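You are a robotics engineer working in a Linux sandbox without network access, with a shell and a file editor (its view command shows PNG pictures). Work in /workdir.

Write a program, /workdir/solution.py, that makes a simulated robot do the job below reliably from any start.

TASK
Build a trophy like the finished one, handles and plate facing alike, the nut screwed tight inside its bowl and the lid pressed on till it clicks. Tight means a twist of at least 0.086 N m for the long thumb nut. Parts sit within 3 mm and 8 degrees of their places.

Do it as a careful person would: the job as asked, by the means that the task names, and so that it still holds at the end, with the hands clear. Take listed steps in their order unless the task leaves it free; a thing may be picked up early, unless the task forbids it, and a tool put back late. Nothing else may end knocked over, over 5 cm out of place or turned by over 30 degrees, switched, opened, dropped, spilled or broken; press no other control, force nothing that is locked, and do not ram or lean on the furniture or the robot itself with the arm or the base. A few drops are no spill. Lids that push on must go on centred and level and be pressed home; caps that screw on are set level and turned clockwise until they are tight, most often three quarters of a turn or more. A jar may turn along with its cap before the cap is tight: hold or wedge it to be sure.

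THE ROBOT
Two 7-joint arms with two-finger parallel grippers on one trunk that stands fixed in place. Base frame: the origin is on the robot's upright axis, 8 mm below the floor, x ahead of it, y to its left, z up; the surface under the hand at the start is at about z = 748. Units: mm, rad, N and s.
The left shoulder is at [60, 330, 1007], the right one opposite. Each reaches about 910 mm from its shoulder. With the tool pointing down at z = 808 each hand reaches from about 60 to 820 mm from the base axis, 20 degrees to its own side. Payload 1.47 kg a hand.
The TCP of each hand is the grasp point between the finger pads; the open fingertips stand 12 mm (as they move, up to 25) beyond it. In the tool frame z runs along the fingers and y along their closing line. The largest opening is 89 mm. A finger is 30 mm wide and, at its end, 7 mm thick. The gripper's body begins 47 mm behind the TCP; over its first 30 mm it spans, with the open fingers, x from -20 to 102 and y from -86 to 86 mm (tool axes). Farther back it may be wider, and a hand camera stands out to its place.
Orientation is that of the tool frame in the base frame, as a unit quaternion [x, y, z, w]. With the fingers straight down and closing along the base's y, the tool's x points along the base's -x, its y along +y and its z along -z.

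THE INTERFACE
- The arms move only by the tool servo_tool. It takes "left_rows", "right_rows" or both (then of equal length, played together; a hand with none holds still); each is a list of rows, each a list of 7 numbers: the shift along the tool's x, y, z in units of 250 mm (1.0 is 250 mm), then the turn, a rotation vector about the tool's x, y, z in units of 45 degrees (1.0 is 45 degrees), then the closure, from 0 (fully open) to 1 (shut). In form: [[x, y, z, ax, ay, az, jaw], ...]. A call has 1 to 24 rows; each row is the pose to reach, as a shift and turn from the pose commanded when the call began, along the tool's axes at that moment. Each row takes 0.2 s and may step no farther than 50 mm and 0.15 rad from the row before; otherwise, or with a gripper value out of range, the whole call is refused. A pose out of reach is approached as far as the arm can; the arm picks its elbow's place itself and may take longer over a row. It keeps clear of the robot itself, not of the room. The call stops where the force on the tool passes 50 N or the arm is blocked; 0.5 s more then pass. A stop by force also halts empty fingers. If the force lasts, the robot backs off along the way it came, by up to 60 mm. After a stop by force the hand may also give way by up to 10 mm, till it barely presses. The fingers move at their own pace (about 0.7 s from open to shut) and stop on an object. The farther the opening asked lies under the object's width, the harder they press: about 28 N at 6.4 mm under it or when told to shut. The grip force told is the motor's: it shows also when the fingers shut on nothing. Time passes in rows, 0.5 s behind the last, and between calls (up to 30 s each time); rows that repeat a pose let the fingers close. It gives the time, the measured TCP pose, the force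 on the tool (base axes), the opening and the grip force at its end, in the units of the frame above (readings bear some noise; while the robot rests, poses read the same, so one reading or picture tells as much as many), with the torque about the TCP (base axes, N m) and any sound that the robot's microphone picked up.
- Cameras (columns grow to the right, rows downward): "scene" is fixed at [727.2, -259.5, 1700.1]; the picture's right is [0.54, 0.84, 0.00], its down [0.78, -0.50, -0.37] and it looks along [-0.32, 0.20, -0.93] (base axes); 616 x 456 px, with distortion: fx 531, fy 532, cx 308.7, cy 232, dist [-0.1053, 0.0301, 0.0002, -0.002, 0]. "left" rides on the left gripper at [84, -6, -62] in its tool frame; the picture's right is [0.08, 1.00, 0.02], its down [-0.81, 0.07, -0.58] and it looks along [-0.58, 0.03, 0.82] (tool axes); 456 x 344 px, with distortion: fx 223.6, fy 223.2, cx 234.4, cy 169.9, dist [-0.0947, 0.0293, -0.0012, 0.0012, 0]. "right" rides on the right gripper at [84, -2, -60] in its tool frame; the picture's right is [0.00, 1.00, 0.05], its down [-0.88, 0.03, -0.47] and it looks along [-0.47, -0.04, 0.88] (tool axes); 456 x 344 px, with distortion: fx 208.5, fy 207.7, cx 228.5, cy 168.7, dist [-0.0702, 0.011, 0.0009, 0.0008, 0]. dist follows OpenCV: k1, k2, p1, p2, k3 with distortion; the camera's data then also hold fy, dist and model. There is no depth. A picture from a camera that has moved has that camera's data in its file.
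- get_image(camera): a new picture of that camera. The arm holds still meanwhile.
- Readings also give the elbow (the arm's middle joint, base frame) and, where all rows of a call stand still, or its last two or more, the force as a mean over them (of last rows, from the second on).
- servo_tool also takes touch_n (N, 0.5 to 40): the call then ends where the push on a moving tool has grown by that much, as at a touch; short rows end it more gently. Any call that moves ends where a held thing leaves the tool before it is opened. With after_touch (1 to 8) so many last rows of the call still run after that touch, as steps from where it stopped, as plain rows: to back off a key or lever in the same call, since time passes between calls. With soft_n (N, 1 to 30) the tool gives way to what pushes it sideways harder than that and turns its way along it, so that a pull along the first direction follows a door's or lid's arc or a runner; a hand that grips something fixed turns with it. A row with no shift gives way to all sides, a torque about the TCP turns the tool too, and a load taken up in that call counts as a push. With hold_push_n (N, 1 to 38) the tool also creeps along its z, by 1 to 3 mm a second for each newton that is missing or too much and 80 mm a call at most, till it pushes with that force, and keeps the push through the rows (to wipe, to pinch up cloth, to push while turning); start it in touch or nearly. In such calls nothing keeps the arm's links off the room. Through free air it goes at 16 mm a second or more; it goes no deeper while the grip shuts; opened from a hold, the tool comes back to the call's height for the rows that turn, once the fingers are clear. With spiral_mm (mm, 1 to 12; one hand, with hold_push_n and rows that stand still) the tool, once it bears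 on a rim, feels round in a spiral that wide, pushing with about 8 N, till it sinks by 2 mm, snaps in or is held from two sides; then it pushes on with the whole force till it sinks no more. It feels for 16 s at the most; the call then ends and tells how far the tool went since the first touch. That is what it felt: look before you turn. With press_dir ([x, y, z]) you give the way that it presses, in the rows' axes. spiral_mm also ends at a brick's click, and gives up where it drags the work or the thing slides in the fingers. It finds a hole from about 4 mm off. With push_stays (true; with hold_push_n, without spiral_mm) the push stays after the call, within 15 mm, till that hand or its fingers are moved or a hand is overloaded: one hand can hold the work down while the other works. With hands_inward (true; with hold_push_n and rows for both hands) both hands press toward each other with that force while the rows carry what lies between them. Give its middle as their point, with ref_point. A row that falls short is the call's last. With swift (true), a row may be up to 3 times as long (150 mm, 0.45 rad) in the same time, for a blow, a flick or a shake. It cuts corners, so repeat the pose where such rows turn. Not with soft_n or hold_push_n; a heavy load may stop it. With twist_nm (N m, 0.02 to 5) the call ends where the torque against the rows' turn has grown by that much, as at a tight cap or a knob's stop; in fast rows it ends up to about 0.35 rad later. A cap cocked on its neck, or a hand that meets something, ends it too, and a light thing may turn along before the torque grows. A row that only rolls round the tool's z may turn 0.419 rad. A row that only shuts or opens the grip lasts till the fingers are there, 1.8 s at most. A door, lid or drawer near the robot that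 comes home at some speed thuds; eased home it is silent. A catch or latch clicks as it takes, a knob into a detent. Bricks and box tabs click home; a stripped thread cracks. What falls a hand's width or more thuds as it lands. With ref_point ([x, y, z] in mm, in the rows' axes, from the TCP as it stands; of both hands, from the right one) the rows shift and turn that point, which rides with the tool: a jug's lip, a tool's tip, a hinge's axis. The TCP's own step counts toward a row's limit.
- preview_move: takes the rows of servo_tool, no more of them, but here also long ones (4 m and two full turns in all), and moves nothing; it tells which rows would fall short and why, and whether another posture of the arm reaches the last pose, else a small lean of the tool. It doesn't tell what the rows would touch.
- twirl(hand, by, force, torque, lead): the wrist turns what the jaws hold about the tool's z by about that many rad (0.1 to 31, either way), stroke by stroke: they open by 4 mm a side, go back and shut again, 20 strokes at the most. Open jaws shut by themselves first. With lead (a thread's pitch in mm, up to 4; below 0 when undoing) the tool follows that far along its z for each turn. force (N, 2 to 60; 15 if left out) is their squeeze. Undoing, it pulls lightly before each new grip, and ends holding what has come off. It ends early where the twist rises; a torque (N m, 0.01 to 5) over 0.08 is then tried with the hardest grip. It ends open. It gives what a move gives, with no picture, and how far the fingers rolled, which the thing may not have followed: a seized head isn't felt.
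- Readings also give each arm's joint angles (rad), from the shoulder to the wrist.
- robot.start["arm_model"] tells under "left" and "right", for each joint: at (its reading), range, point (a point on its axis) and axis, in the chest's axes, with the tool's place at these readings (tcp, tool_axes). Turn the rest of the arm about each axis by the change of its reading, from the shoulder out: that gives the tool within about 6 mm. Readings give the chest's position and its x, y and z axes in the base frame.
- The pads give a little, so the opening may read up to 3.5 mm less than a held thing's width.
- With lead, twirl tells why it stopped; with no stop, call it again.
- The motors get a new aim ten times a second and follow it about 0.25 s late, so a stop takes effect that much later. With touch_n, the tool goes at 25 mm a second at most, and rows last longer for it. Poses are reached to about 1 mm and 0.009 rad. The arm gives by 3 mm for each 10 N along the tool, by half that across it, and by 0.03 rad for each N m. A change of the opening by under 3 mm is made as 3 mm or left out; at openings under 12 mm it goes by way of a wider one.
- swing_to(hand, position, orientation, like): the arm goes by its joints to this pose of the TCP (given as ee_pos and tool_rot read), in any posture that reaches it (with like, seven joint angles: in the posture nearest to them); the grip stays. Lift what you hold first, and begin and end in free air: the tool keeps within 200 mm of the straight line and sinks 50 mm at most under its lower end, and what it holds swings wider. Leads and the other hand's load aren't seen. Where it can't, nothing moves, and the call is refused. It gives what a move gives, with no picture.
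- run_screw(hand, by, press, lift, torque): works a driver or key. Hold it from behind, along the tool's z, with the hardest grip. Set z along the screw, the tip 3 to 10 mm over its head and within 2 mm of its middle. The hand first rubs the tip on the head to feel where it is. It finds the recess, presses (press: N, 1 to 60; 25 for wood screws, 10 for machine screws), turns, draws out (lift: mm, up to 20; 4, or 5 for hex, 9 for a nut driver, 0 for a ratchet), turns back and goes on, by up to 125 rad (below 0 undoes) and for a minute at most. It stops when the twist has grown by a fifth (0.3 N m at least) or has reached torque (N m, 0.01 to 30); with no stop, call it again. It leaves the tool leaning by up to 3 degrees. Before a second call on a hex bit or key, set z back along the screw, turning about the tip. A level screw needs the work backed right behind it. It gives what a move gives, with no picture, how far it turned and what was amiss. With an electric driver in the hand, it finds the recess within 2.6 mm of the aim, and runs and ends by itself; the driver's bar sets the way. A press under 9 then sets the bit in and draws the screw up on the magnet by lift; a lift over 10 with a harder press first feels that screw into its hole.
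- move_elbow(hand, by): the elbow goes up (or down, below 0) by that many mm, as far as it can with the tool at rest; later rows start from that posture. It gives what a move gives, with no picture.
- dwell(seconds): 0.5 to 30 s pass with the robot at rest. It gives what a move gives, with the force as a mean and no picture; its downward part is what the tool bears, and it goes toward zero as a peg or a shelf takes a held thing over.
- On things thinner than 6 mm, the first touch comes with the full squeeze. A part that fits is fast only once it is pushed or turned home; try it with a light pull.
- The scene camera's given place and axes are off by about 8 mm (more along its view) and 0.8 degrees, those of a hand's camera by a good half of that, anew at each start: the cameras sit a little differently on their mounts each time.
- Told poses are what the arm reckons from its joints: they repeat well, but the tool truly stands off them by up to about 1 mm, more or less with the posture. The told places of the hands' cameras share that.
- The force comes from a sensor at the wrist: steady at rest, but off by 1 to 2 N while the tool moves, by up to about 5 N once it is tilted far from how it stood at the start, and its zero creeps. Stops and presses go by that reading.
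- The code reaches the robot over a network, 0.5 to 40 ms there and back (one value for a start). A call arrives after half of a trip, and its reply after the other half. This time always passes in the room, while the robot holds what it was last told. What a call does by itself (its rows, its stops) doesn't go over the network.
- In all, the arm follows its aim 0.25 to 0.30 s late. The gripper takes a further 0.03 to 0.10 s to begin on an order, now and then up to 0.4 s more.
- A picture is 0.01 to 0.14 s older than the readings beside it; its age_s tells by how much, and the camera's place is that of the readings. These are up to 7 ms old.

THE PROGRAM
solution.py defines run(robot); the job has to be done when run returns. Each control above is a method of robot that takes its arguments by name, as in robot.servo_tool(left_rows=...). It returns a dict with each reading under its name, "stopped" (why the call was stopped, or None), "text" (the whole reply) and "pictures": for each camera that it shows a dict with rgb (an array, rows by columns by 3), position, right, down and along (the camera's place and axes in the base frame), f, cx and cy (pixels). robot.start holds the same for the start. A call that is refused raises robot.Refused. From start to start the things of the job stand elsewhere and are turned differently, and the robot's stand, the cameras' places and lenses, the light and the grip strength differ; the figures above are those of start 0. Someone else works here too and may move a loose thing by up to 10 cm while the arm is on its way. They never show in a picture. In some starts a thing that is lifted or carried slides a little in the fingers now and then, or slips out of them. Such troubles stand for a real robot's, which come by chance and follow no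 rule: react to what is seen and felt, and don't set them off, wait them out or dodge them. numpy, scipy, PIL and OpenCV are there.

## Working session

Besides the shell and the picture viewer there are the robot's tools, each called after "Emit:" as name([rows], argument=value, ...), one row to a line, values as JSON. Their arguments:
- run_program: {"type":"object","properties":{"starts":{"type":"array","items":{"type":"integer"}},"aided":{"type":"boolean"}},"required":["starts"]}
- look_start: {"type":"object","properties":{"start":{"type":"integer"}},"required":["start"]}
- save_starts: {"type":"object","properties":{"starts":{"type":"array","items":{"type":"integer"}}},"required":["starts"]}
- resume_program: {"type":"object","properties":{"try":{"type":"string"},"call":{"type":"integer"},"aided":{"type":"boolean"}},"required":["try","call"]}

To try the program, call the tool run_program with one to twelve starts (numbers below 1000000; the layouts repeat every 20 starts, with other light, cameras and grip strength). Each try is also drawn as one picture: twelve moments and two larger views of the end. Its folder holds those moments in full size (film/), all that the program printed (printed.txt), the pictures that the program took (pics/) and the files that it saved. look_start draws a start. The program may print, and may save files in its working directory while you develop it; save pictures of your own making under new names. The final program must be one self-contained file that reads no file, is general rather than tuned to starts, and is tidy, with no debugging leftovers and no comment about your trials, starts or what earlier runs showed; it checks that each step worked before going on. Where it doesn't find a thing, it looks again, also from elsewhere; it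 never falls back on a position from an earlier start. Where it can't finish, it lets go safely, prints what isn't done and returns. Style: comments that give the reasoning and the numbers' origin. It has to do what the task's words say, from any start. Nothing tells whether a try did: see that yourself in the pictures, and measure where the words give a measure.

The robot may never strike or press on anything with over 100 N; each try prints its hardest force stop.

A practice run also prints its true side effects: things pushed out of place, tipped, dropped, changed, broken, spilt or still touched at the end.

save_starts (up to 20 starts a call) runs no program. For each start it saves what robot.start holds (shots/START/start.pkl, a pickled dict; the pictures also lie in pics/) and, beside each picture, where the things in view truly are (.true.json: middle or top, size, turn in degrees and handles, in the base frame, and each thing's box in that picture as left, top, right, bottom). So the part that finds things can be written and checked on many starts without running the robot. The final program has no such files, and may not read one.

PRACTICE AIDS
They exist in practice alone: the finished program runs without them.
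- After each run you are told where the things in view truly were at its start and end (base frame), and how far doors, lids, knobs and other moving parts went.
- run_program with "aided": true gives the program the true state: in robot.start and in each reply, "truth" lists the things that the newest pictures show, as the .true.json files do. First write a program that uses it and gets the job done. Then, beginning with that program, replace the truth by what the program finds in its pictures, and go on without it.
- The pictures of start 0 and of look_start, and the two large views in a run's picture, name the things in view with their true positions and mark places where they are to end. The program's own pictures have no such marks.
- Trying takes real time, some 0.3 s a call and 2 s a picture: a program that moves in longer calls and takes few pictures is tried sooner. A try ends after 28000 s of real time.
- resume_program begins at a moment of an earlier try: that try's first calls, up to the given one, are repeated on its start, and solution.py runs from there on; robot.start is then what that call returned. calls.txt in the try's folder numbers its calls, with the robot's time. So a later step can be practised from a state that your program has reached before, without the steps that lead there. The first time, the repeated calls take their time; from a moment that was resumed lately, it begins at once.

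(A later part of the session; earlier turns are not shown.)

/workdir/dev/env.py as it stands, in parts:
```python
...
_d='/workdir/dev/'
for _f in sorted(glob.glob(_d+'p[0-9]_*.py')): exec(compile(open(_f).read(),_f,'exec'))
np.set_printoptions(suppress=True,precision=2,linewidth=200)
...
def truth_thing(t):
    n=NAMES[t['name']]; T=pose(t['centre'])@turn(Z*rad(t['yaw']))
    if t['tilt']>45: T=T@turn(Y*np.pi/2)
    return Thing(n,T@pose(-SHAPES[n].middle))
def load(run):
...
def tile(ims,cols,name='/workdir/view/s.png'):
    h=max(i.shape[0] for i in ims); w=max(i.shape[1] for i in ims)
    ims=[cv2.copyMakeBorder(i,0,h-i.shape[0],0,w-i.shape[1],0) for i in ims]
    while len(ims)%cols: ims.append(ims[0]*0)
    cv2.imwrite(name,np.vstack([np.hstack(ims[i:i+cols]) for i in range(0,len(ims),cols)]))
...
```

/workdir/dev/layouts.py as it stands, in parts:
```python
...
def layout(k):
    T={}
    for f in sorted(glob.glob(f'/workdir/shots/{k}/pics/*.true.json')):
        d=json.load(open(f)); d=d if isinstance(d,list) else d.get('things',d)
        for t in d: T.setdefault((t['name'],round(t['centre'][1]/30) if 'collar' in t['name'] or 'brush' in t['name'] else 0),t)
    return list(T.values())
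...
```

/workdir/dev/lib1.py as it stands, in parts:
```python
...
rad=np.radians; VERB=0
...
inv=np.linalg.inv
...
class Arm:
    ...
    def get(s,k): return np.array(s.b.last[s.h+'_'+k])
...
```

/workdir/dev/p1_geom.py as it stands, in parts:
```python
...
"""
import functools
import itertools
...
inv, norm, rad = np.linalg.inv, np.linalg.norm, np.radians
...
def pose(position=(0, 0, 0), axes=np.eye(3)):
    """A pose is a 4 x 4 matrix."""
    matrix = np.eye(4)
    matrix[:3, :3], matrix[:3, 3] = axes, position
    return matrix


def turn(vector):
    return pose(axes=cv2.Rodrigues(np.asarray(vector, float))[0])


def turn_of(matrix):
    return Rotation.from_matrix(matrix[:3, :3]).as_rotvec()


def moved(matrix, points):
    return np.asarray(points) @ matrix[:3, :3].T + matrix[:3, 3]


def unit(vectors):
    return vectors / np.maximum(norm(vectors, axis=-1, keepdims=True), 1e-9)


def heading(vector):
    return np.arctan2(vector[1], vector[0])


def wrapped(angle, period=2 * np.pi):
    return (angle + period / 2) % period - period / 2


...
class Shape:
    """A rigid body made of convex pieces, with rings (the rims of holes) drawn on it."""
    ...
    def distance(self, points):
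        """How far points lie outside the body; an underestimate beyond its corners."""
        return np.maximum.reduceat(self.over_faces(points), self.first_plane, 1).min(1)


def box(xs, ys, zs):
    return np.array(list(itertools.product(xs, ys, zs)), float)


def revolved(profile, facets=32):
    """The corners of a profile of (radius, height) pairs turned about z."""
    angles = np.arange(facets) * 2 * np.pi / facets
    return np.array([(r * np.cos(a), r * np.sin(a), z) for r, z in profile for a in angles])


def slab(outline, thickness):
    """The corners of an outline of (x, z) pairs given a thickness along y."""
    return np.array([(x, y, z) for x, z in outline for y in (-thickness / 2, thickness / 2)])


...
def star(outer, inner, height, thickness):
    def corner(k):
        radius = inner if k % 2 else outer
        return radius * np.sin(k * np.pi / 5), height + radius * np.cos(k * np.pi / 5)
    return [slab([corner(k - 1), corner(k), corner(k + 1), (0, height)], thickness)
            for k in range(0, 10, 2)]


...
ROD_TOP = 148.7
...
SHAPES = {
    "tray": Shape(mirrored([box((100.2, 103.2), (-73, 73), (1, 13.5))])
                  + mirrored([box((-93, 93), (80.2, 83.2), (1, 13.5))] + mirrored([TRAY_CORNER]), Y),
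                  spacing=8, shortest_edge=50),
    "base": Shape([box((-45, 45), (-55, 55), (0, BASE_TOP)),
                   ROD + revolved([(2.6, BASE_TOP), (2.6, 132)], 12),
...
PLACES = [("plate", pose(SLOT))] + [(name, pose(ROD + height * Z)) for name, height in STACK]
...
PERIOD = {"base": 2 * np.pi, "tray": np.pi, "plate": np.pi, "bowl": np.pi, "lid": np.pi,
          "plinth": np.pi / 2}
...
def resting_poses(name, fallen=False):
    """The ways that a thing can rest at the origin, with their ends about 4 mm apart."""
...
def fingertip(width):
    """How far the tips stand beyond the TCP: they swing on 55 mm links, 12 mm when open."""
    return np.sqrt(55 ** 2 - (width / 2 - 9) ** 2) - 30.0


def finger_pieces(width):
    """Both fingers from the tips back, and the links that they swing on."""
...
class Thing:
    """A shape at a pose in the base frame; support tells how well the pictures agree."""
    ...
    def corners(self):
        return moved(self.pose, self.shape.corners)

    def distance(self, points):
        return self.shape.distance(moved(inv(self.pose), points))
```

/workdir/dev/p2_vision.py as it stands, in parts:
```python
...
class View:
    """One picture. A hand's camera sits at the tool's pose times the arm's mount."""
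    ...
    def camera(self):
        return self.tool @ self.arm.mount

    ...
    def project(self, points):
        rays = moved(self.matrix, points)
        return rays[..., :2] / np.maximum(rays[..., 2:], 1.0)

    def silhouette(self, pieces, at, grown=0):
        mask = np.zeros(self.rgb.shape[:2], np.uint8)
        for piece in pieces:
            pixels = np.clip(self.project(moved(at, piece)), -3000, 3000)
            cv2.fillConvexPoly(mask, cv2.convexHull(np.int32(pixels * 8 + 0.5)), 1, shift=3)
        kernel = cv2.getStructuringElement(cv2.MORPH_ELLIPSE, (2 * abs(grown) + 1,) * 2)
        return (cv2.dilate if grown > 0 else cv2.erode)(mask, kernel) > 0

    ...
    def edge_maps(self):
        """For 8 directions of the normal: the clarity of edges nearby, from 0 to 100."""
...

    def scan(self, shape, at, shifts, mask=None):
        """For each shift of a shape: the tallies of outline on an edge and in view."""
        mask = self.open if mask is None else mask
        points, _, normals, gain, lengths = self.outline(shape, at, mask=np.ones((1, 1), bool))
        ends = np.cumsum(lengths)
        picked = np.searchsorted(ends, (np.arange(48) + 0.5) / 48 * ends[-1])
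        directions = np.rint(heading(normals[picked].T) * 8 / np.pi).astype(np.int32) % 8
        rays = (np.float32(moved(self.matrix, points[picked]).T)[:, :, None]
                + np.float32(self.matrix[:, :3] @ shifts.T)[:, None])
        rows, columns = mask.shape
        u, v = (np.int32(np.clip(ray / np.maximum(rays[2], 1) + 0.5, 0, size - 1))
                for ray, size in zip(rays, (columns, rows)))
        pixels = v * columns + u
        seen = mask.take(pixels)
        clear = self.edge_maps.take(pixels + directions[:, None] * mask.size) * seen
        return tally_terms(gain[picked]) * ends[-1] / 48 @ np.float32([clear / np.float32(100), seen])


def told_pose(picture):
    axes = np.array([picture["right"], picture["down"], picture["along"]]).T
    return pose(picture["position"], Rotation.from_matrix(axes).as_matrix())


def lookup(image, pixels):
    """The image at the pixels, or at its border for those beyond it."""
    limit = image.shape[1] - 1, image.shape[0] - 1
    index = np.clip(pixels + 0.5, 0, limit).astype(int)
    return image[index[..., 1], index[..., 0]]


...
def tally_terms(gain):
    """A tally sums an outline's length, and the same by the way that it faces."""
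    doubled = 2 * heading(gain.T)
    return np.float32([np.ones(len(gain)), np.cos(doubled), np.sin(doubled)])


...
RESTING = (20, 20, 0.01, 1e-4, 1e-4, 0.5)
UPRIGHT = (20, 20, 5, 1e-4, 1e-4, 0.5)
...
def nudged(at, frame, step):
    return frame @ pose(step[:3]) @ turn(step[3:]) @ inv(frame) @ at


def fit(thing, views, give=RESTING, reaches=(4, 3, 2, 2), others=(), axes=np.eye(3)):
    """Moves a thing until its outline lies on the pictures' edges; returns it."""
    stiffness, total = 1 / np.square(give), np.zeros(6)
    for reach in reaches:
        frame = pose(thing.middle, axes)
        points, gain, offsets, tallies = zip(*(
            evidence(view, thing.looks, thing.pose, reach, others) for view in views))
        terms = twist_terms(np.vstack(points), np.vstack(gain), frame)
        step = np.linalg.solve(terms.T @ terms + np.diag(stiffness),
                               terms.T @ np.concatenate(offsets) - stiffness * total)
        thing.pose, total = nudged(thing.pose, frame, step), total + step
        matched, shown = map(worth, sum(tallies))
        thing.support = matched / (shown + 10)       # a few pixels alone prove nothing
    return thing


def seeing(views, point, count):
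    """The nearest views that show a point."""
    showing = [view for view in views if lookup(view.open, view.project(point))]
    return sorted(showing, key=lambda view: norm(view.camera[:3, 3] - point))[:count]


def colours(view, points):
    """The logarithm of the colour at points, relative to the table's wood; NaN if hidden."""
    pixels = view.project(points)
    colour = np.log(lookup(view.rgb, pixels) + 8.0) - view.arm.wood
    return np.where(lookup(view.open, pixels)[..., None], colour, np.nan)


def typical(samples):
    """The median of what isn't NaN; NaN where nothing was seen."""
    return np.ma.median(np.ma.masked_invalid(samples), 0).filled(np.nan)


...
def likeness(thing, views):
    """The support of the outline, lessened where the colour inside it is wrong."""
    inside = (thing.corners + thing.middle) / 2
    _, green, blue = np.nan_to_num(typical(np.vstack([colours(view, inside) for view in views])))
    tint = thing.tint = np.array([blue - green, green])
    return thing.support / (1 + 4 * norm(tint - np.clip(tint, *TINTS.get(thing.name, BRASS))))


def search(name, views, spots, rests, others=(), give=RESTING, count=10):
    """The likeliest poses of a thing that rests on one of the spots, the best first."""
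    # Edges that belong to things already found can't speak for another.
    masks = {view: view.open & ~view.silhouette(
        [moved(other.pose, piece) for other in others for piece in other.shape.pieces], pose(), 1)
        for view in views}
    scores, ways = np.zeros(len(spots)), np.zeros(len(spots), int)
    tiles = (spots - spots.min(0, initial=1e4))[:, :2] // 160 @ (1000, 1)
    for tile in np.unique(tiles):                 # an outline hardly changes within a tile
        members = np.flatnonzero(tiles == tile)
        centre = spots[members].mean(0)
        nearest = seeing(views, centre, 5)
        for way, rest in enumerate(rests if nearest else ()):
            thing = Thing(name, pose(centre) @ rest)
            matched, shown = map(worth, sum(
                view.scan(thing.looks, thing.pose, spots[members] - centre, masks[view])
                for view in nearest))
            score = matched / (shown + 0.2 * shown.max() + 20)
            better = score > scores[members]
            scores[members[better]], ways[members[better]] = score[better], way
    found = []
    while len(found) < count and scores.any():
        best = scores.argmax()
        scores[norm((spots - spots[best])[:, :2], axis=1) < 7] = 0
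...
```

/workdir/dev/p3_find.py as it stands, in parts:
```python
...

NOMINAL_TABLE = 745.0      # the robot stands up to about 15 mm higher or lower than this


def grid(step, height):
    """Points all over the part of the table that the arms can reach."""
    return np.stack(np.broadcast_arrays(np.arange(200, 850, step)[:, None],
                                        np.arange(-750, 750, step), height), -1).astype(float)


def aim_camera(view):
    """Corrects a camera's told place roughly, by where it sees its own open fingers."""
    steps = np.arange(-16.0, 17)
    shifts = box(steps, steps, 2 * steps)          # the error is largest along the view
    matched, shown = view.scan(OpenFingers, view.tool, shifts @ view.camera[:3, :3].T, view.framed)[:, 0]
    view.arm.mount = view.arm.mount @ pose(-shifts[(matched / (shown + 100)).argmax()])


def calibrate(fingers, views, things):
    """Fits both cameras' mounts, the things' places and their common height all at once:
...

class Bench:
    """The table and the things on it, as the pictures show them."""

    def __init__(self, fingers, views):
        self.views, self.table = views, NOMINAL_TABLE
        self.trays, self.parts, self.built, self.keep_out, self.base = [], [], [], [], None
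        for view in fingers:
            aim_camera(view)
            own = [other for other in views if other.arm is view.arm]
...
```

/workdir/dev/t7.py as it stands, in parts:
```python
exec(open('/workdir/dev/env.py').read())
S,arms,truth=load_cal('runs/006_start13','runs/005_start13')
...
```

View /workdir/view/s.png

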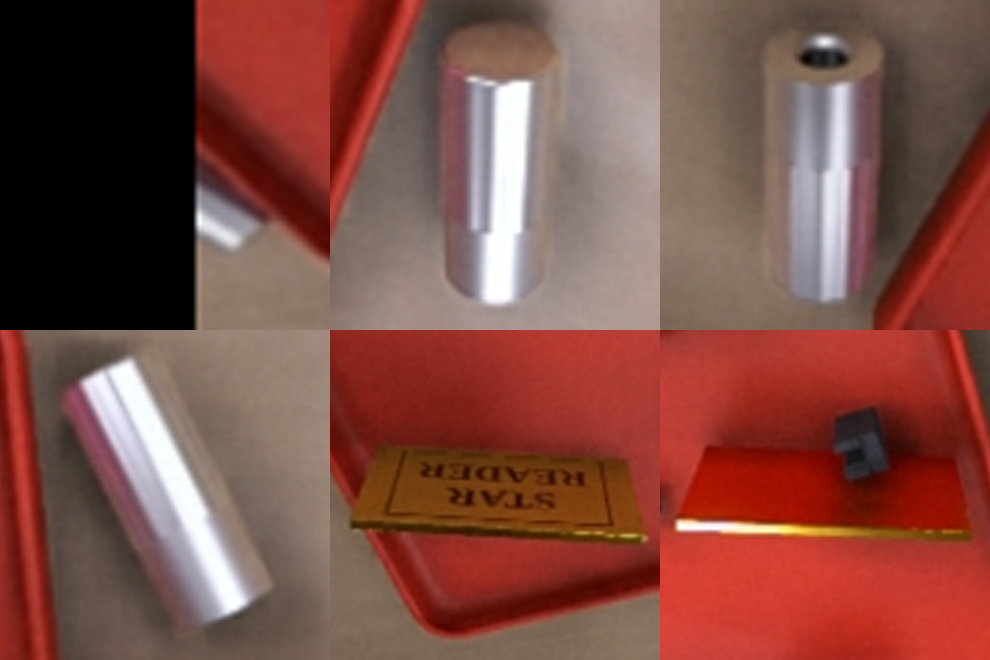

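```bash
cd /workdir && cat runs/*/printed.txt | grep -oE "stop=[^F]*F|\['.*" | sed -E 's/-?[0-9]+(\.[0-9]+)?/N/g' | sort | uniq -c | sort -rn | cut -c1-420 | head -24; grep -h "row's line" runs/010_start14/printed.txt | cut -c1-220 | head -8
```

```text
    357 stop=None F
     16 stop=stopped in row N (left hand): the force on the tool changed by as much as was asked; the commanded pose now lies on the row's line, as far along as the tool got F
      7 stop=stopped in row N (right hand): the force on the tool changed by as much as was asked; the commanded pose now lies on the row's line, as far along as the tool got F
      5 stop=stopped in row N (left hand): it sank and bears again, or is held from two sides; the commanded pose is now the measured one F
      5 ['the left tool went since the first touch: [N, N, N]', 'stopped in row N (left hand): it sank and bears again, or is held from two sides; the commanded pose is now the measured one']
      3 ['fingers rolled: N', 'strokes: N']
      2 ['the left tool went since the first touch: [N, N, N]']
      1 stop=the twist at the wrist rose to the torque asked for F
      1 stop=stopped in row N (right hand): the held thing left the tool; the commanded pose is now the measured one F
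      1 ['the right tool went since the first touch: [N, N, N]']
      1 ['stopped', 'text', 'taken', 'truth', 'pictures']) N
      1 ['stopped', 'text', 'clock', 'left_ee_pos', 'left_tool_rot', 'left_ft_force', 'left_wrist_torque', 'left_grip_width', 'left_finger_force', 'left_joint angles', 'left_elbow', 'right_ee_pos', 'right_tool_rot', 'right_ft_force', 'right_wrist_torque', 'right_grip_width', 'right_finger_force', 'right_joint angles', 'right_elbow', 'chest position', 'chest axes', 'truth', 'pictures', 'arm_model'])
      1 ['stopped', 'text', 'clock', 'left_ee_pos', 'left_tool_rot', 'left_ft_force', 'left_wrist_torque', 'left_grip_width', 'left_finger_force', 'left_joint angles', 'left_elbow', 'right_ee_pos', 'right_tool_rot', 'right_ft_force', 'right_wrist_torque', 'right_grip_width', 'right_finger_force', 'right_joint angles', 'right_elbow', "left joints allow a turn about the tool's z of", 'chest position', 'chest axes', 'tr
      1 ['stopped in row N (right hand): the held thing left the tool; the commanded pose is now the measured one']
      1 ['right hand out of reach, approached as far as the arm can: row N (row N: the arm is stretched; short by N mm and N rad)']
      1 ['heard: snap']
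      1 ['fingers rolled: N', 'strokes: N', 'stopped: the twist at the wrist rose to the torque asked for']
      1 ['chest position: [N, N, N]', 'chest axes: [[N, N, N], [N, N, N], [N, N, N]]', 'fingers rolled: N', 'strokes: N'] [N, N, N]
      1 ['chest axes: [[N, N, N], [N, N, N], [N, N, N]]', 'fingers rolled: N', 'strokes: N', 'stopped: the twist at the wrist rose to the torque asked for'] [N, N, N]
69.7 go right [512.6   6.7 853.8] err [0.57 0.32 2.23] [-4.  0.  0.] stop=stopped in row 2 (right hand): the force on the tool changed by as much as was asked; the commanded pose now lies on the row's line, as far along 
90.8 go left [512.4   6.3 915.4] err [ 0.37 -0.08  7.66] [ 0. -6. -4.] stop=stopped in row 1 (left hand): the force on the tool changed by as much as was asked; the commanded pose now lies on the row's line, as far along
115.5 go left [511.9   6.3 880.5] err [-0.13 -0.08  1.69] [ 0. -2. -2.] stop=stopped in row 1 (left hand): the force on the tool changed by as much as was asked; the commanded pose now lies on the row's line, as far alon
135.1 go left [511.7   5.9 914.6] err [-0.33 -0.48  6.41] [ 0.88 -1.8  -0.85] stop=stopped in row 1 (left hand): the force on the tool changed by as much as was asked; the commanded pose now lies on the row's line, as fa
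151.2 go left [511.9   6.5 940.6] err [-0.13  0.12  3.65] [-2.  0.  2.] stop=stopped in row 1 (left hand): the force on the tool changed by as much as was asked; the commanded pose now lies on the row's line, as far alon
```

```bash
cd /workdir && python3 - <<'EOF'
p='/workdir/dev/p2_vision.py'; s=open(p).read()
s=s.replace('''    def scan(self, shape, at, shifts, mask=None):
        """For each shift of a shape: the tallies of outline on an edge and in view."""
        mask = self.open if mask is None else mask
''','''    def uncovered(self, things):
        """Where the picture shows the room, but none of these things."""
        pieces = [moved(thing.pose, piece) for thing in things for piece in thing.shape.pieces]
        return self.open & ~self.silhouette(pieces, pose(), 2)

    def scan(self, shape, at, shifts, weights):
        """For each shift of a shape: the tallies of outline on an edge and in view."""
''')
s=s.replace("        rows, columns = mask.shape\n        u, v = (np.int32","        rows, columns = weights.shape\n        u, v = (np.int32")
s=s.replace('''        seen = mask.take(pixels)
        clear = self.edge_maps.take(pixels + directions[:, None] * mask.size) * seen
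        return tally_terms(gain[picked]) * ends[-1] / 48 @ np.float32([clear / np.float32(100), seen])
''','''        seen = np.float32(weights.take(pixels))
        clear = self.edge_maps.take(pixels + directions[:, None] * weights.size) * seen / 100
        return tally_terms(gain[picked]) * np.float32(ends[-1] / 48) @ np.float32([clear, seen > 0])
''')
old=s[s.index("    # Edges that belong to things already"):s.index("    scores, ways = np.zeros")]
s=s.replace(old,'''    # Edges where other things stand count half: they may well be theirs.
    weights = {view: np.float32(0.5) * view.open * (1 + np.uint8(view.uncovered(others)))
               for view in views}
''').replace("masks[view]","weights[view]")
s=s.replace('''        thing.pose, total = nudged(''','''        if thing.name not in PERIOD:                 # a round thing's spin doesn't show
            axis = thing.pose[:3, 2] @ axes
            step[3:] -= axis * (axis @ step[3:])
        thing.pose, total = nudged(''')
s=s.replace("    tint = thing.tint = np.array","    tint = np.array")
open(p,'w').write(s)

p='/workdir/dev/p3_find.py'; s=open(p).read()
s=s[:s.index('class Bench:')]+'''def has_hole(view, nut, height):
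    """How much more the middle of a nut's end varies in brightness than a plain end would."""
    inside = moved(nut.pose, revolved([(1, height), (2, height), (3, height), (5.5, height)], 12))
    lightness = np.nan_to_num(colours(view, inside).mean(1))
    return np.median(lightness[36:]) - np.percentile(lightness[:36], 15)


def lettering(view, plate, side):
    """How busy a face of the plate is along its lines: letters, or else a smooth mirror."""
    lines = box(np.arange(-20.0, 21), (1.5 * side,), np.arange(8.0, 25)).reshape(41, -1, 3)
    lightness = np.nan_to_num(colours(view, moved(plate.pose, lines))[..., 0])
    return np.median(abs(np.diff(lightness, axis=0)).mean(1))


class Bench:
    """The table and the things on it, as the pictures show them."""

    def __init__(self, fingers, views):
        self.table, self.trays, self.parts, self.base = NOMINAL_TABLE, [], [], None
        for view in fingers:
            aim_camera(view)
            spots = grid(12, self.table)[20:45].reshape(-1, 3)       # mostly bare wood
            view.arm.wood = typical(np.vstack([
                colours(other, spots) for other in views if other.arm is view.arm]))
        self.find_trays(views, np.arange(-21.0, 22, 3))
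        self.table = np.mean([tray.pose[2, 3] for tray in self.trays])
        self.settle(self.trays)
        self.table += calibrate(fingers, views, self.trays)
        models = search("finished trophy", views, grid(3, self.table).reshape(-1, 3), [pose()])
        self.keep_out = [Thing("keep-out", model.pose) for model in models[:1] if model.support > 0.35]
        self.take_stock(views, [name for name, _ in PLACES])
        sharp = [part for part in self.parts if part.name in ("plinth", "collar", "column", "bowl")]
        self.table += calibrate(fingers, views, [self.base] + sharp)
        for thing in self.settle(self.trays + self.parts):
            fit(thing, seeing(views, thing.middle, 8))

    @property
    def things(self):
        return self.trays + self.keep_out + [self.base] + self.parts

    def find_trays(self, views, heights):
        """The reddest and the bluest patch give the trays, and their rims the exact places."""
        spots, steps = grid(4, self.table), np.arange(-21.0, 22, 3)
        mosaic = np.nan_to_num(typical([colours(view, spots) for view in views]))
        self.trays = []
        for hue in ((1, -1, 0), (-1, 0, 1)):
            tinted = mosaic @ hue > cv2.blur(mosaic @ hue, (30, 30)).max() / 2
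            patches = cv2.connectedComponents(np.uint8(tinted))[1]
            patch = spots[patches == 1 + np.bincount(patches.ravel())[1:].argmax()]
            middle = (*cv2.minAreaRect(np.float32(patch[:, :2]))[0], self.table)
            self.trays += search("tray", views, middle + box(steps, steps, heights),
                                 resting_poses("tray"), give=UPRIGHT if heights.any() else RESTING)[:1]

    def floor(self, points):
        """The points, moved up or down onto the table or a tray's floor."""
        points = points * (X + Y) + self.table * Z
        for tray in self.trays:
            inside = (abs(moved(inv(tray.pose), points))[..., :2] < (103, 83)).all(-1)
            points[inside, 2] = self.table + TRAY_FLOOR
        return points

    def settle(self, things):
        for thing in things:
            if thing in self.trays:
                thing.pose[2, 3] = self.table
            else:
                thing.pose[2, 3] += self.floor(thing.middle)[2] - thing.corners[:, 2].min()
        return things

    def take_stock(self, views, names, fallen=()):
        """Finds the base and the named parts, the most distinct ones first."""
        spots = self.floor(grid(3, self.table).reshape(-1, 3))
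        spots = spots[np.min([norm(spots - tray.middle, axis=1) for tray in self.trays], 0) < 350]
        for thing in self.keep_out:
            spots = spots[thing.distance(spots + Z) > 0]
        if not self.base or fit(self.base, seeing(views, self.base.middle, 8)).support < SEEN:
            base = search("base", views, spots, resting_poses("base"), self.trays + self.keep_out)[0]
            base.shape = self.base.shape if self.base else base.shape
            self.base = base
        self.parts = []
        for name in sorted(names, key=DISTINCT.index):
            found = search(name, views, spots, resting_poses(name, name in ("nut", *fallen)), self.things)
            trace("stock", name, *found[:2])
            self.parts += [part for part in found if part.support > SEEN and not any(
                other.distance(part.middle[None]) < 0 for other in self.things)][:1]
        self.map_surface(views)

    def map_surface(self, views):
        """Edges that no known thing explains are clutter; smooth wood is room to put things."""
        spots = self.floor(grid(2.5, self.table))
        samples = []
        for view in views:
            pixels = view.project(spots + 5 * Z)
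            rough = lookup(norm(np.dstack(view.slopes), axis=2), pixels)
            seen = lookup(view.uncovered(self.things), pixels)
            samples.append(np.where(seen[..., None], np.dstack([rough, colours(view, spots)]), np.nan))
        rough, red, green, blue = np.nan_to_num(typical(samples), nan=-9).transpose(2, 0, 1)
        self.clutter = spots[rough > 0.06] + 14 * Z           # as high as the trays' pegs
        bare = (rough < 0.05) & (abs(green) < 0.35) & (abs(red - blue) < 0.2)
        room = 2.5 * cv2.distanceTransform(cv2.medianBlur(np.uint8(bare), 5), cv2.DIST_L2, 5)
        self.bare = np.dstack([spots, room])[::4, ::4].reshape(-1, 4)

    def obstacles(self, without=None):
        return np.vstack([moved(thing.pose, thing.shape.skin)
                          for thing in self.things if thing is not without])


'''
s=s.replace('''lower than this
''','''lower than this
SEEN = 0.4                 # real things get a support of 0.45 to 0.9, look-alikes up to 0.4
DISTINCT = ["bowl", "lid", "plinth", "column", "collar", "stem", "plate", "nut"]
''',1)
open(p,'w').write(s)
EOF
cat > dev/p4_arm.py <<'EOF'
# ---------------------------------------------------------------------- the arms

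class Setback(Exception):
    """A step didn't work out."""


# A swing may sink by 50 mm, and still has to pass over a 218 mm trophy.
CRUISE = NOMINAL_TABLE + 305


def tool_pose(position, yaw, tilt=0.0):
    """Fingers down and the camera toward yaw; a tilt above 0 then raises the camera."""
    return pose(position) @ turn(yaw * Z) @ turn(np.pi * X) @ turn(tilt * Y)


def raised(at, height):
    return pose(height * Z) @ at


def between(start, end, step):
    """Poses on the way from start to end, no more than step mm and 0.12 rad apart."""
    change = inv(start) @ end
    shift, twist = change[:3, 3], turn_of(change)
    count = 1 + int(max(norm(shift) / step, norm(twist) / 0.12))
    return [start @ pose(shift * k / count) @ turn(twist * k / count) for k in range(1, count + 1)]


# Behind the fingers, as the other hand's camera shows it: the gripper's body, its cable
# plug, the camera, its strut and the wrist.
HAND = [np.vstack([box((-27, 27), (-46, 46), (-47,)), box((-38, 38), (-54, 54), (-160,))]),
        box((-62, -30), (-25, 25), (-128, -86)),
        slab([(69, -64), (102, -47), (128, -95), (90, -115)], 52),
        box((30, 115), (-22, 22), (-132, -100)),
        revolved([(55, -300), (55, -160)], 8)]


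@functools.cache
def hand_shape(opening, width, lift):
    """The space that the hand sweeps as it closes to a width and as it is lifted."""
    fingers = map(np.vstack, zip(finger_pieces(opening), finger_pieces(width)))
    return Shape([np.vstack([piece, piece + lift]) for piece in [*fingers, *HAND]])


def room(at, points, opening=OPEN, width=OPEN):
    """The gap between the points and a hand that comes straight down to this pose."""
    shape = hand_shape(opening, width, tuple(np.round(50 * at[2, :3]) * 5))
    points = moved(inv(at), points)
    near = ((points > shape.corners.min(0) - 30) & (points < shape.corners.max(0) + 30)).all(1)
    return shape.distance(points[near]).min(initial=30)


class Arm:
    """One arm with its gripper and its camera."""

    def __init__(self, robot, hand):
        self.robot, self.hand, self.reading = robot, hand, robot.start
        self.side = 1 if hand == "left" else -1
        model = robot.start["arm_model"][hand]
        chest = pose(robot.start["chest position"], np.transpose(robot.start["chest axes"]))
        self.points, self.axes = moved(chest, model["point"]), model["axis"] @ chest[:3, :3].T
        self.model_angles, self.ranges = np.array(model["at"]), np.array(model["range"])
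        self.model_tool = chest @ pose(model["tcp"], np.transpose(model["tool_axes"]))
        self.ranges[3, 1] = 2.6                # the elbow is straight at 2.74
        self.aim, self.opening = self.tool, OPEN       # rows count from the commanded pose
        self.told_mount = self.mount = inv(self.tool) @ told_pose(robot.start["pictures"][hand])
        self.wood = np.zeros(3)

    def read(self, name):
        return np.array(self.reading[f"{self.hand}_{name}"])

    @property
    def tool(self):
        return pose(self.read("ee_pos"), Rotation.from_quat(self.read("tool_rot")).as_matrix())

    @property
    def width(self):
        return float(self.read("grip_width"))

    def picture(self):
        return self.robot.get_image(camera=self.hand)["pictures"][self.hand]

    def view(self):
        return View(self.picture(), self, self.width)

    def forward(self, angles):
        """The tool's pose, and the joints' points and axes."""
        chain, points, axes = pose(), [], []
        for point, axis, change in zip(self.points, self.axes, angles - self.model_angles):
            points.append(moved(chain, point))
            axes.append(chain[:3, :3] @ axis)
            joint = turn(axis * change)
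            joint[:3, 3] = point - joint[:3, :3] @ point
            chain = chain @ joint
        return chain @ self.model_tool, np.array(points), np.array(axes)

    def posture(self, at):
        """Joint angles for a pose, elbow up and 0.2 rad inside their ranges, or None."""
        wrist = moved(at, -247 * Z) - self.points[0]
        if norm(wrist) > 725:                  # the arm's whole length up to there
            return None
        bearing = heading(wrist)
        roll = wrapped(heading(at[:3, 1]) + np.pi / 2 - bearing)
        angles = np.array([bearing * self.axes[0, 2], 0, 0, 1.9, 0, 1.2, self.side * roll])
        freedom = np.array([1, 1, 0.15, 1, 1, 1, 1])   # the third joint would lower the elbow
        for _ in range(25):
            tool, points, axes = self.forward(angles)
            error = np.r_[(at - tool)[:3, 3] / 300, turn_of(at @ inv(tool))]
            if abs(error).max() < 2e-3:
                return angles
            effect = np.c_[np.cross(axes, tool[:3, 3] - points) / 300, axes].T * freedom
            step = freedom * (effect.T @ np.linalg.solve(effect @ effect.T + 1e-3 * np.eye(6), error))
            angles = np.clip(angles + step / max(1, abs(step).max() / 0.4),
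                             self.ranges[:, 0] + 0.2, self.ranges[:, 1] - 0.2)
        return None

    def within_reach(self, at):
        """The pose, drawn toward the shoulder as far as it must be."""
        inward = unit((self.points[0] - at[:3, 3]) * (X + Y))
        for pull in range(0, 300, 15):
            if self.posture(pose(pull * inward) @ at) is not None:
                return pose(pull * inward) @ at
        return at

    def climb(self, at, height):
        """The way up from a pose to a height."""
        rise = max(height - at[2, 3], 0)
        return [at] + [self.within_reach(step) for step in between(at, raised(at, rise), 40)]

    def follow(self, way, step=40.0, wait=0, **options):
        """Moves through the poses, step mm a row. Returns whether a touch ended the move."""
        poses = [self.aim]
        for at in way:
            poses += between(poses[-1], at, step)
        poses = poses[1:] + poses[-1:] * wait
        for first in range(0, len(poses), 20):
            start, stretch = self.aim, poses[first:first + 20]
            rows = [[*change[:3, 3] / 250, *turn_of(change) / rad(45), 1 - self.opening / OPEN]
                    for change in inv(start) @ np.array(stretch)]
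            self.reading = self.robot.servo_tool(**{f"{self.hand}_rows": np.array(rows).tolist()}, **options)
            trace_call(self, stretch[-1], options)
            stopped = self.reading["stopped"] or ""
            if "row's line" in stopped:        # after a touch the aim stays on the line
                line = (stretch[-1] - start)[:3, 3]
                self.aim = pose(unit(line) * (unit(line) @ (self.tool - start)[:3, 3])) @ start
                return True
            self.aim = self.tool if stopped or "hold_push_n" in options else stretch[-1]
            if stopped and ("hold_push_n" not in options or "left the tool" in stopped):
                raise Setback(stopped)
            if norm((self.aim - self.tool)[:3, 3]) > 6:
                self.aim = self.tool
                raise Setback("the arm fell short of its aim")
        return False

    def set_jaws(self, opening):
        self.opening = min(opening, OPEN)
        self.follow([self.aim])

    def push_down(self, force, rows, **options):
        self.follow([self.aim], wait=rows, hold_push_n=force,
                    press_dir=(-self.aim[2, :3]).tolist(), **options)

    def swing(self, at):
        angles = self.posture(at)
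        try:
            self.reading = self.robot.swing_to(
                hand=self.hand, position=at[:3, 3].tolist(),
                orientation=Rotation.from_matrix(at[:3, :3]).as_quat().tolist(),
                like=(self.read("joint angles") if angles is None else angles).tolist())
        except self.robot.Refused as refusal:
            raise Setback(refusal) from refusal
        trace_call(self, at, {})
        self.aim = self.tool if self.reading["stopped"] else at
        if self.reading["stopped"]:
            raise Setback(self.reading["stopped"])

    def travel(self, at, opening=OPEN):
        """Takes the empty hand up, over everything, and down to a pose."""
        if self.aim[2, 3] < CRUISE - 15:
            self.follow(self.climb(self.aim, CRUISE)[1:])
        *descent, top = self.climb(at, CRUISE)
        self.swing(top)
        self.opening = min(opening, OPEN)
        self.follow(descent[::-1])

    def park(self):
        """Out to its own side, where the other arm never comes."""
        parked = tool_pose((300, self.side * 520, 1100), self.side * 0.6)
        if not np.allclose(self.aim, parked):
            self.travel(parked)


EOF
```

```text
(no output)
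```

```bash
cd /workdir && cat > dev/p5_plan.py <<'EOF'
# ---------------------------------------------------------------- choosing a grip

# Each part's width between the pads, and how far above its foot the fingertips stay. The
# column is held high so that the palm ends above the rod, the stem by its middle bead,
# the nut by what stands out of the bowl, and the lid by its star.
GRIPS = {"plate": (3, 19), "plinth": (54, 3), "collar": (40, 2), "column": (30, 31),
         "stem": (21, 11), "bowl": (58, 20), "nut": (16, 27), "lid": (7, 35)}
SIDE_GRIPS = {"nut": 22, "column": 10, "stem": 8}      # the same height, for parts that lie
HOVER = 70.0               # a part is looked at from this far above its grip, and lifted so far

Move = collections.namedtuple("Move", "merit arm hold opening twin postures")


def grips(part):
    """The ways to hold a part across its y, as the tool's poses in the part's frame."""
    width, height = GRIPS[part.name]
    up, tip = part.pose[2, :3], fingertip(width)
    if up[2] > 0.9:
        # Tilted by 35 degrees, the hand lets the rod pass between its body and its camera.
        # On a low part the fingers' lower corners then do the holding, 2 mm off the floor.
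        for yaw, tilt in itertools.product((0, np.pi)[:1 + (part.name == "plate")], rad((0, 18, 35, -15))):
            slope = abs(np.sin(tilt))
            inset = min(15, max(height - 2, 1.7) / (slope + 1e-6))
            yield (tool_pose(max(height, 2 + inset * slope) * Z, yaw, tilt)
                   @ pose((np.sign(tilt) * (15 - inset), 0, -tip)))
    elif part.name in SIDE_GRIPS and abs(up[2]) < 0.5:
        for yaw, tilt in itertools.product((0, np.pi), rad((90, 75, -90, -75))):
            hand = tool_pose(0, yaw, tilt)
            if hand[:3, 2] @ up < 0:
                corners = moved(hand, box((-15, 15), (0,), (tip,)))
                lowest = np.array([SIDE_GRIPS[part.name], (part.shape.corners @ up).min() + 2, 0])
                ways = np.array([Z, up, Y])
                yield pose(np.linalg.solve(ways, lowest - (ways @ corners.T).min(1))) @ hand


def twins(name, at):
    """The turns about its own z that leave a standing part as it is."""
    if at[2, 2] < 0.9 or name == "plate":
        return [pose()]
    return [turn(angle * Z) for angle in np.arange(0, 6.28, PERIOD.get(name, rad(7.5)))]


def stances(bench, arms, part, at, grip, rise, gaps):
    """For each arm that can, its roomiest way to hold a part at a pose and rise from there:
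    the merit, the twin, the jaws' opening and the posture after the rise."""
    width, options = GRIPS[part.name][0], []
    if moved(at @ grip, np.vstack(HAND))[:, 2].min() < bench.table + 15:
        return {}
    points, clutter = (cloud[norm((cloud - at[:3, 3])[:, :2], axis=1) < reach]
                       for cloud, reach in ((bench.obstacles(part), 400), (bench.clutter, 80)))
    floor = moved(at, part.shape.corners)[:, 2].min()
    points[points[:, 2] < floor + 1.5] -= 6 * Z          # the tips may come near to the floor
    for twin, gap in itertools.product(twins(part.name, at), gaps):
        tool, opening = at @ twin @ grip, max(width + gap, 14)    # the jaws shun less than 12
        gap = min(room(tool, points, opening, width), gap / 2 if len(gaps) > 1 else 8)
        if gap > 0.5:
            options.append((gap + np.clip(room(tool, clutter, opening, width), -2, 2), twin, opening))
    options.sort(key=lambda option: -option[0])
    best = {}
    for arm in arms:
        for merit, twin, opening in options:
            if arm in best and best[arm][0] > merit - 0.3:
                break
            above = arm.posture(raised(at @ twin @ grip, rise))
            if above is not None and arm.posture(at @ twin @ grip) is not None:
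                merit -= max(abs(above[6]) - 2, 0) + 3 * max(above[3] - 2.1, 0)   # ease of the joints
                if arm not in best or merit > best[arm][0]:
                    best[arm] = merit, twin, opening, above
    return best


def moves(bench, arms, part, lift, goal, rise):
    """The ways for one hand to lift a part and lower it to a goal, the best first."""
    found = []
    for grip in grips(part):
        takes = stances(bench, arms, part, part.pose, grip, lift, (16, 7))
        puts = stances(bench, list(takes), part, goal, grip, rise, (8,)) if takes else {}
        for arm, (merit, twin, _, posture) in puts.items():
            first_merit, first_twin, opening, first_posture = takes[arm]
            tilt = np.arcsin((part.pose @ grip)[2, 0])
            found.append(Move(first_merit + merit - max(3 * tilt, -8 * tilt), arm, first_twin @ grip,
                              opening, twin @ inv(first_twin), (first_posture, posture)))
    return sorted(found, key=lambda move: -move.merit)


def carrying_way(bench, part, move, end):
    """The lowest way to a pose on which the hand and the part pass over everything."""
    arm, points = move.arm, bench.obstacles(part)
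    # Going as the joints would keeps each of them inside its range.
    arc = [arm.forward(angles)[0] for angles in np.linspace(*move.postures, 16)[1:-1]]
    lowest = max(arm.aim[2, 3], end[2, 3])
    for height in lowest + np.arange(0, 250, 25):
        level = [raised(at, height - at[2, 3]) for at in arc]
        if all(room(at, points, move.opening, move.opening) > 12
               and Thing(part.name, at @ inv(move.hold)).distance(points).min() > 12 for at in level):
            return (arm.climb(arm.aim, height)[1:] + [arm.within_reach(at) for at in level]
                    + arm.climb(end, height)[::-1])
    raise Setback("there is no free way")


EOF
sed -i 's/^import functools/import collections\nimport functools/' dev/p1_geom.py
cat > dev/trace.py <<'EOF'
# ---- development only
import time as _time, pickle as _pickle
np.set_printoptions(suppress=True,precision=1,linewidth=200)
NAMES={'marble trophy base':'base','trophy plate':'plate','trophy plinth':'plinth','trophy collar':'collar','trophy column':'column','trophy stem':'stem','trophy bowl':'bowl','long thumb nut':'nut','star lid':'lid','finished trophy':'finished trophy','red trophy parts tray':'tray','blue trophy parts tray':'tray'}
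_DEV=dict(truth=[],clock=0,n=0,shots=[],log=None,quiet=False)
def _out(s):
    if _DEV['quiet']: return
    if _DEV['log'] is None: print(s)
    else: _DEV['log'].write(s+'\n'); _DEV['log'].flush()
def _fmt(x):
    if isinstance(x,Thing):
        m=moved(x.pose,SHAPES[x.name].middle); tilt=np.degrees(np.arccos(np.clip(x.pose[2,2],-1,1))); yaw=np.degrees(heading(x.pose[:3,1]))-90
        s=f"<{x.name} {x.support:.2f} {m} y{yaw:.0f} t{tilt:.0f}"
        T=[t for t in _DEV['truth'] if NAMES.get(t['name'])==x.name]
        if T:
            t=min(T,key=lambda t:norm(m-t['centre'])); s+=f" E{m-t['centre']} t{t['tilt']}"+(f" dy{wrapped(yaw-t['yaw'],360 if x.name=='plate' else np.degrees(PERIOD[x.name])):.0f}" if x.name in PERIOD else '')
        return s+'>'
    if isinstance(x,(float,np.floating)): return f'{x:.2f}'
    return str(x)
def trace(*a): _out(f"{_DEV['clock']:.0f} #{_DEV['n']-1} "+' '.join(map(_fmt,a)))
def trace_call(arm,T,options):
    L=arm.reading; _DEV['clock']=L['clock']; M=arm.tool
    extra=[l[:110] for l in L['text'].split('\n') if not l.startswith(('left_','right_','chest','clock','left joints','right joints'))]
    _out(f"    . {L['clock']} {arm.hand[0]} {M[:3,3]} e{(M-T)[:3,3]} r{norm(turn_of(M@inv(T)))*1000:.0f} F{arm.read('ft_force')} w{arm.width} q{arm.read('joint angles')} {[k for k in options if k!='press_dir'] or ''} {extra or ''}")
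def _picture(self):
    o=self.robot.get_image(camera=self.hand); _DEV['truth']=o.get('truth') or []; _DEV['n']+=1; p=o['pictures'][self.hand]
    _DEV['shots'].append(dict(pic=dict(p,rgb=cv2.imencode('.png',p['rgb'])[1]),cam=self.hand,truth=_DEV['truth'],told=self.told_mount,mount=self.mount,wood=self.wood,width=self.width))
    return p
Arm.picture=_picture
if 'run' in globals():
    _run=run
    def run(robot):
        _DEV['log']=open('trace.txt','w'); t0=_time.time()
        try: _run(robot)
        finally: _pickle.dump(_DEV['shots'],open('views.pkl','wb')); print(f"clock {_DEV['clock']:.0f} real {_time.time()-t0:.0f} pics {_DEV['n']}")
EOF
python3 - <<'EOF'
p='/workdir/dev/env.py'; s=open(p).read()
s=s.replace("sorted(glob.glob(_d+'p[0-9]_*.py'))","sorted(glob.glob(_d+'p[0-9]_*.py'))+[_d+'trace.py']")
open(p,'w').write(s)
EOF
cat > dev/t8.py <<'EOF'
"planner on the true layouts"
exec(open('/workdir/dev/env.py').read())
sys.path.insert(0,'/workdir/dev'); from layouts import layout
from multiprocessing import Pool
def one(k):
    class R: start=pickle.load(open(f'shots/{k}/start.pkl','rb'))
    arms=[Arm(R,'left'),Arm(R,'right')]; L=layout(k); T=[truth_thing(t) for t in L if t['name'] in NAMES]
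    b=Bench.__new__(Bench); b.base=[t for t in T if t.name=='base'][0]; b.table=b.base.pose[2,3]
    b.trays=b.settle if 0 else [t for t in T if t.name=='tray']; b.keep_out=[Thing('keep-out',pose([*t.middle[:2],b.table])) for t in T if 'fini' in t.name]
    b.parts=[t for t in T if t.name in GRIPS]; b.settle(b.trays+b.parts); b.clutter=np.zeros((0,3)); out=[]; t0=time.time()
    for name,place in PLACES:
        P=[p for p in b.parts if p.name==name]
        if P:
            part=P[0]; goal=b.base.pose@place; rise={'plate':46,'lid':177}.get(name,ROD_TOP)+25-place[2,3]
            if name=='nut': goal=raised(goal,6)
            for flip in range(2 if name=='nut' and part.pose[2,2]<.5 else 1):
                if flip: part.pose=part.pose@pose(40*Z)@turn(np.pi*X)
                M=moves(b,arms,part,HOVER,goal,rise)
                if M: m=M[0]; out.append(f"{name[:4]} {m.arm.hand[0]}{m.merit:.0f}/{np.degrees(np.arcsin(m.hold[2,0])):.0f}")
                else: out.append(f"{name[:4]} NONE"+('' if any(stances(b,arms,part,part.pose,g,HOVER,(16,7)) for g in grips(part)) else '!!'))
            b.parts.remove(part)
        b.base.shape=Shape(b.base.shape.pieces+[moved(place,p) for p in SHAPES[name].pieces])
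    return f"{k} t{time.time()-t0:.0f} "+'|'.join(out)
for o in Pool(2).imap(one,range(20)): print(o,flush=True)
EOF
export OMP_NUM_THREADS=1 OPENBLAS_NUM_THREADS=1; time python3 dev/t8.py
```

```text
0 t4 plat l18/0|plin l15/35|coll l16/35|colu l19/18|coll NONE!!|stem r20/0|bowl r20/0|nut l15/90|nut l15/-90|lid r18/18
1 t5 plat r17/35|plin NONE!!|coll l11/35|colu l19/18|coll NONE!!|stem r19/0|bowl l19/18|nut r14/90|nut NONE!!|lid r20/0
2 t6 plat r18/0|plin l10/35|coll l15/35|colu r19/18|coll r18/0|stem r20/0|bowl r20/0|nut r15/90|nut r9/-90|lid r20/0
3 t4 plat l18/0|plin l11/35|coll r16/35|colu l19/18|coll l15/0|stem l20/0|bowl l20/0|nut r13/-90|nut r13/90|lid r20/0
4 t6 plat l17/35|plin r15/35|coll l15/35|colu l19/18|coll l17/18|stem r19/0|bowl l19/0|nut r12/75|nut l15/-90|lid r19/18
5 t4 plat l18/0|plin l14/35|coll l10/35|colu l19/18|coll r11/35|stem r19/0|bowl l19/0|nut l15/-90|nut r12/75|lid r20/0
6 t5 plat l18/0|plin r15/35|coll r11/35|colu l19/18|coll l19/18|stem l19/18|bowl r20/0|nut r13/18|lid r20/0
7 t3 plat l15/0|plin l15/35|coll r13/35|colu l19/18|coll l20/0|stem l19/0|bowl l20/0|nut l15/-90|nut l15/-90|lid r20/0
8 t6 plat l18/35|plin r15/35|coll r15/35|colu l19/18|coll l19/0|stem l19/18|bowl l20/0|nut NONE!!|nut r12/75|lid r17/-15
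9 t4 plat r18/35|plin l11/35|coll l16/35|colu r19/18|coll l20/0|stem l20/0|bowl l20/0|nut NONE!!|nut r14/90|lid r20/0
10 t5 plat l18/35|plin l14/35|coll l9/35|colu l19/18|coll r20/0|stem r19/0|bowl r20/0|nut r15/-90|nut r15/90|lid l20/0
11 t4 plat r18/0|plin r14/35|coll l16/35|colu r19/18|coll l18/0|stem l19/0|bowl l20/0|nut r15/-90|nut r15/90|lid l20/0
12 t6 plat r18/35|plin l10/35|coll r16/35|colu r19/18|coll NONE!!|stem l20/0|bowl r20/0|nut r8/90|nut l15/-90|lid r20/0
13 t3 plat l18/35|plin l11/35|coll r15/35|colu l19/18|coll r18/0|stem l19/0|bowl r20/0|nut NONE!!|nut r10/-90|lid l19/0
14 t6 plat l18/0|plin l15/35|coll r8/35|colu l19/18|coll r11/35|stem r20/0|bowl l18/18|nut r20/0|lid r20/0
15 t4 plat l17/0|plin l15/35|coll l16/35|colu l19/18|coll l19/0|stem l19/0|bowl r20/0|nut r15/-90|nut r15/90|lid r20/0
16 t6 plat l17/0|plin NONE|coll NONE!!|colu r19/18|coll r17/0|stem r19/0|bowl r19/18|nut r15/90|nut r13/90|lid r20/0
17 t4 plat r18/35|plin r15/35|coll r16/35|colu l19/18|coll l18/0|stem l18/0|bowl l20/0|nut l9/-75|nut NONE!!|lid r19/0
18 t4 plat l18/35|plin NONE!!|coll r11/35|colu l19/18|coll NONE!!|stem l19/18|bowl r20/0|nut r15/-90|nut r15/90|lid r19/18
19 t3 plat l18/0|plin l15/35|coll r16/35|colu l19/18|coll l20/0|stem l19/0|bowl l19/0|nut l7/90|nut NONE!!|lid r19/18
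real	0m46.590s
user	1m31.839s
sys	0m0.271s
```

```bash
cd /workdir && cat > dev/t9.py <<'EOF'
exec(open('/workdir/dev/env.py').read())
sys.path.insert(0,'/workdir/dev'); from layouts import layout
ims=[]
for k in range(20):
    L=layout(k); T=[truth_thing(t) for t in L if t['name'] in NAMES]
    for tr in sorted([t for t in L if 'tray' in t['name'] and t['name'] in NAMES],key=lambda t:t['name']):
        tr=truth_thing(tr); im=np.full((180,220,3),255,np.uint8)
        for t in T:
            for p in t.shape.pieces:
                q=moved(inv(tr.pose)@t.pose,p)[:,:2]*(1,-1)+(110,90)
                cv2.fillConvexPoly(im,cv2.convexHull(np.int32(q*8)),{'tray':(0,0,0),'collar':(0,160,220),'column':(200,0,0),'plinth':(80,80,80),'nut':(0,0,255)}.get(t.name,(0,170,0)),cv2.LINE_AA,3)
        cv2.putText(im,str(k),(100,95),0,.5,(255,0,255),1); ims.append(im)
tile(ims,6)
EOF
python3 dev/t9.py
```

```text
(no output)
```

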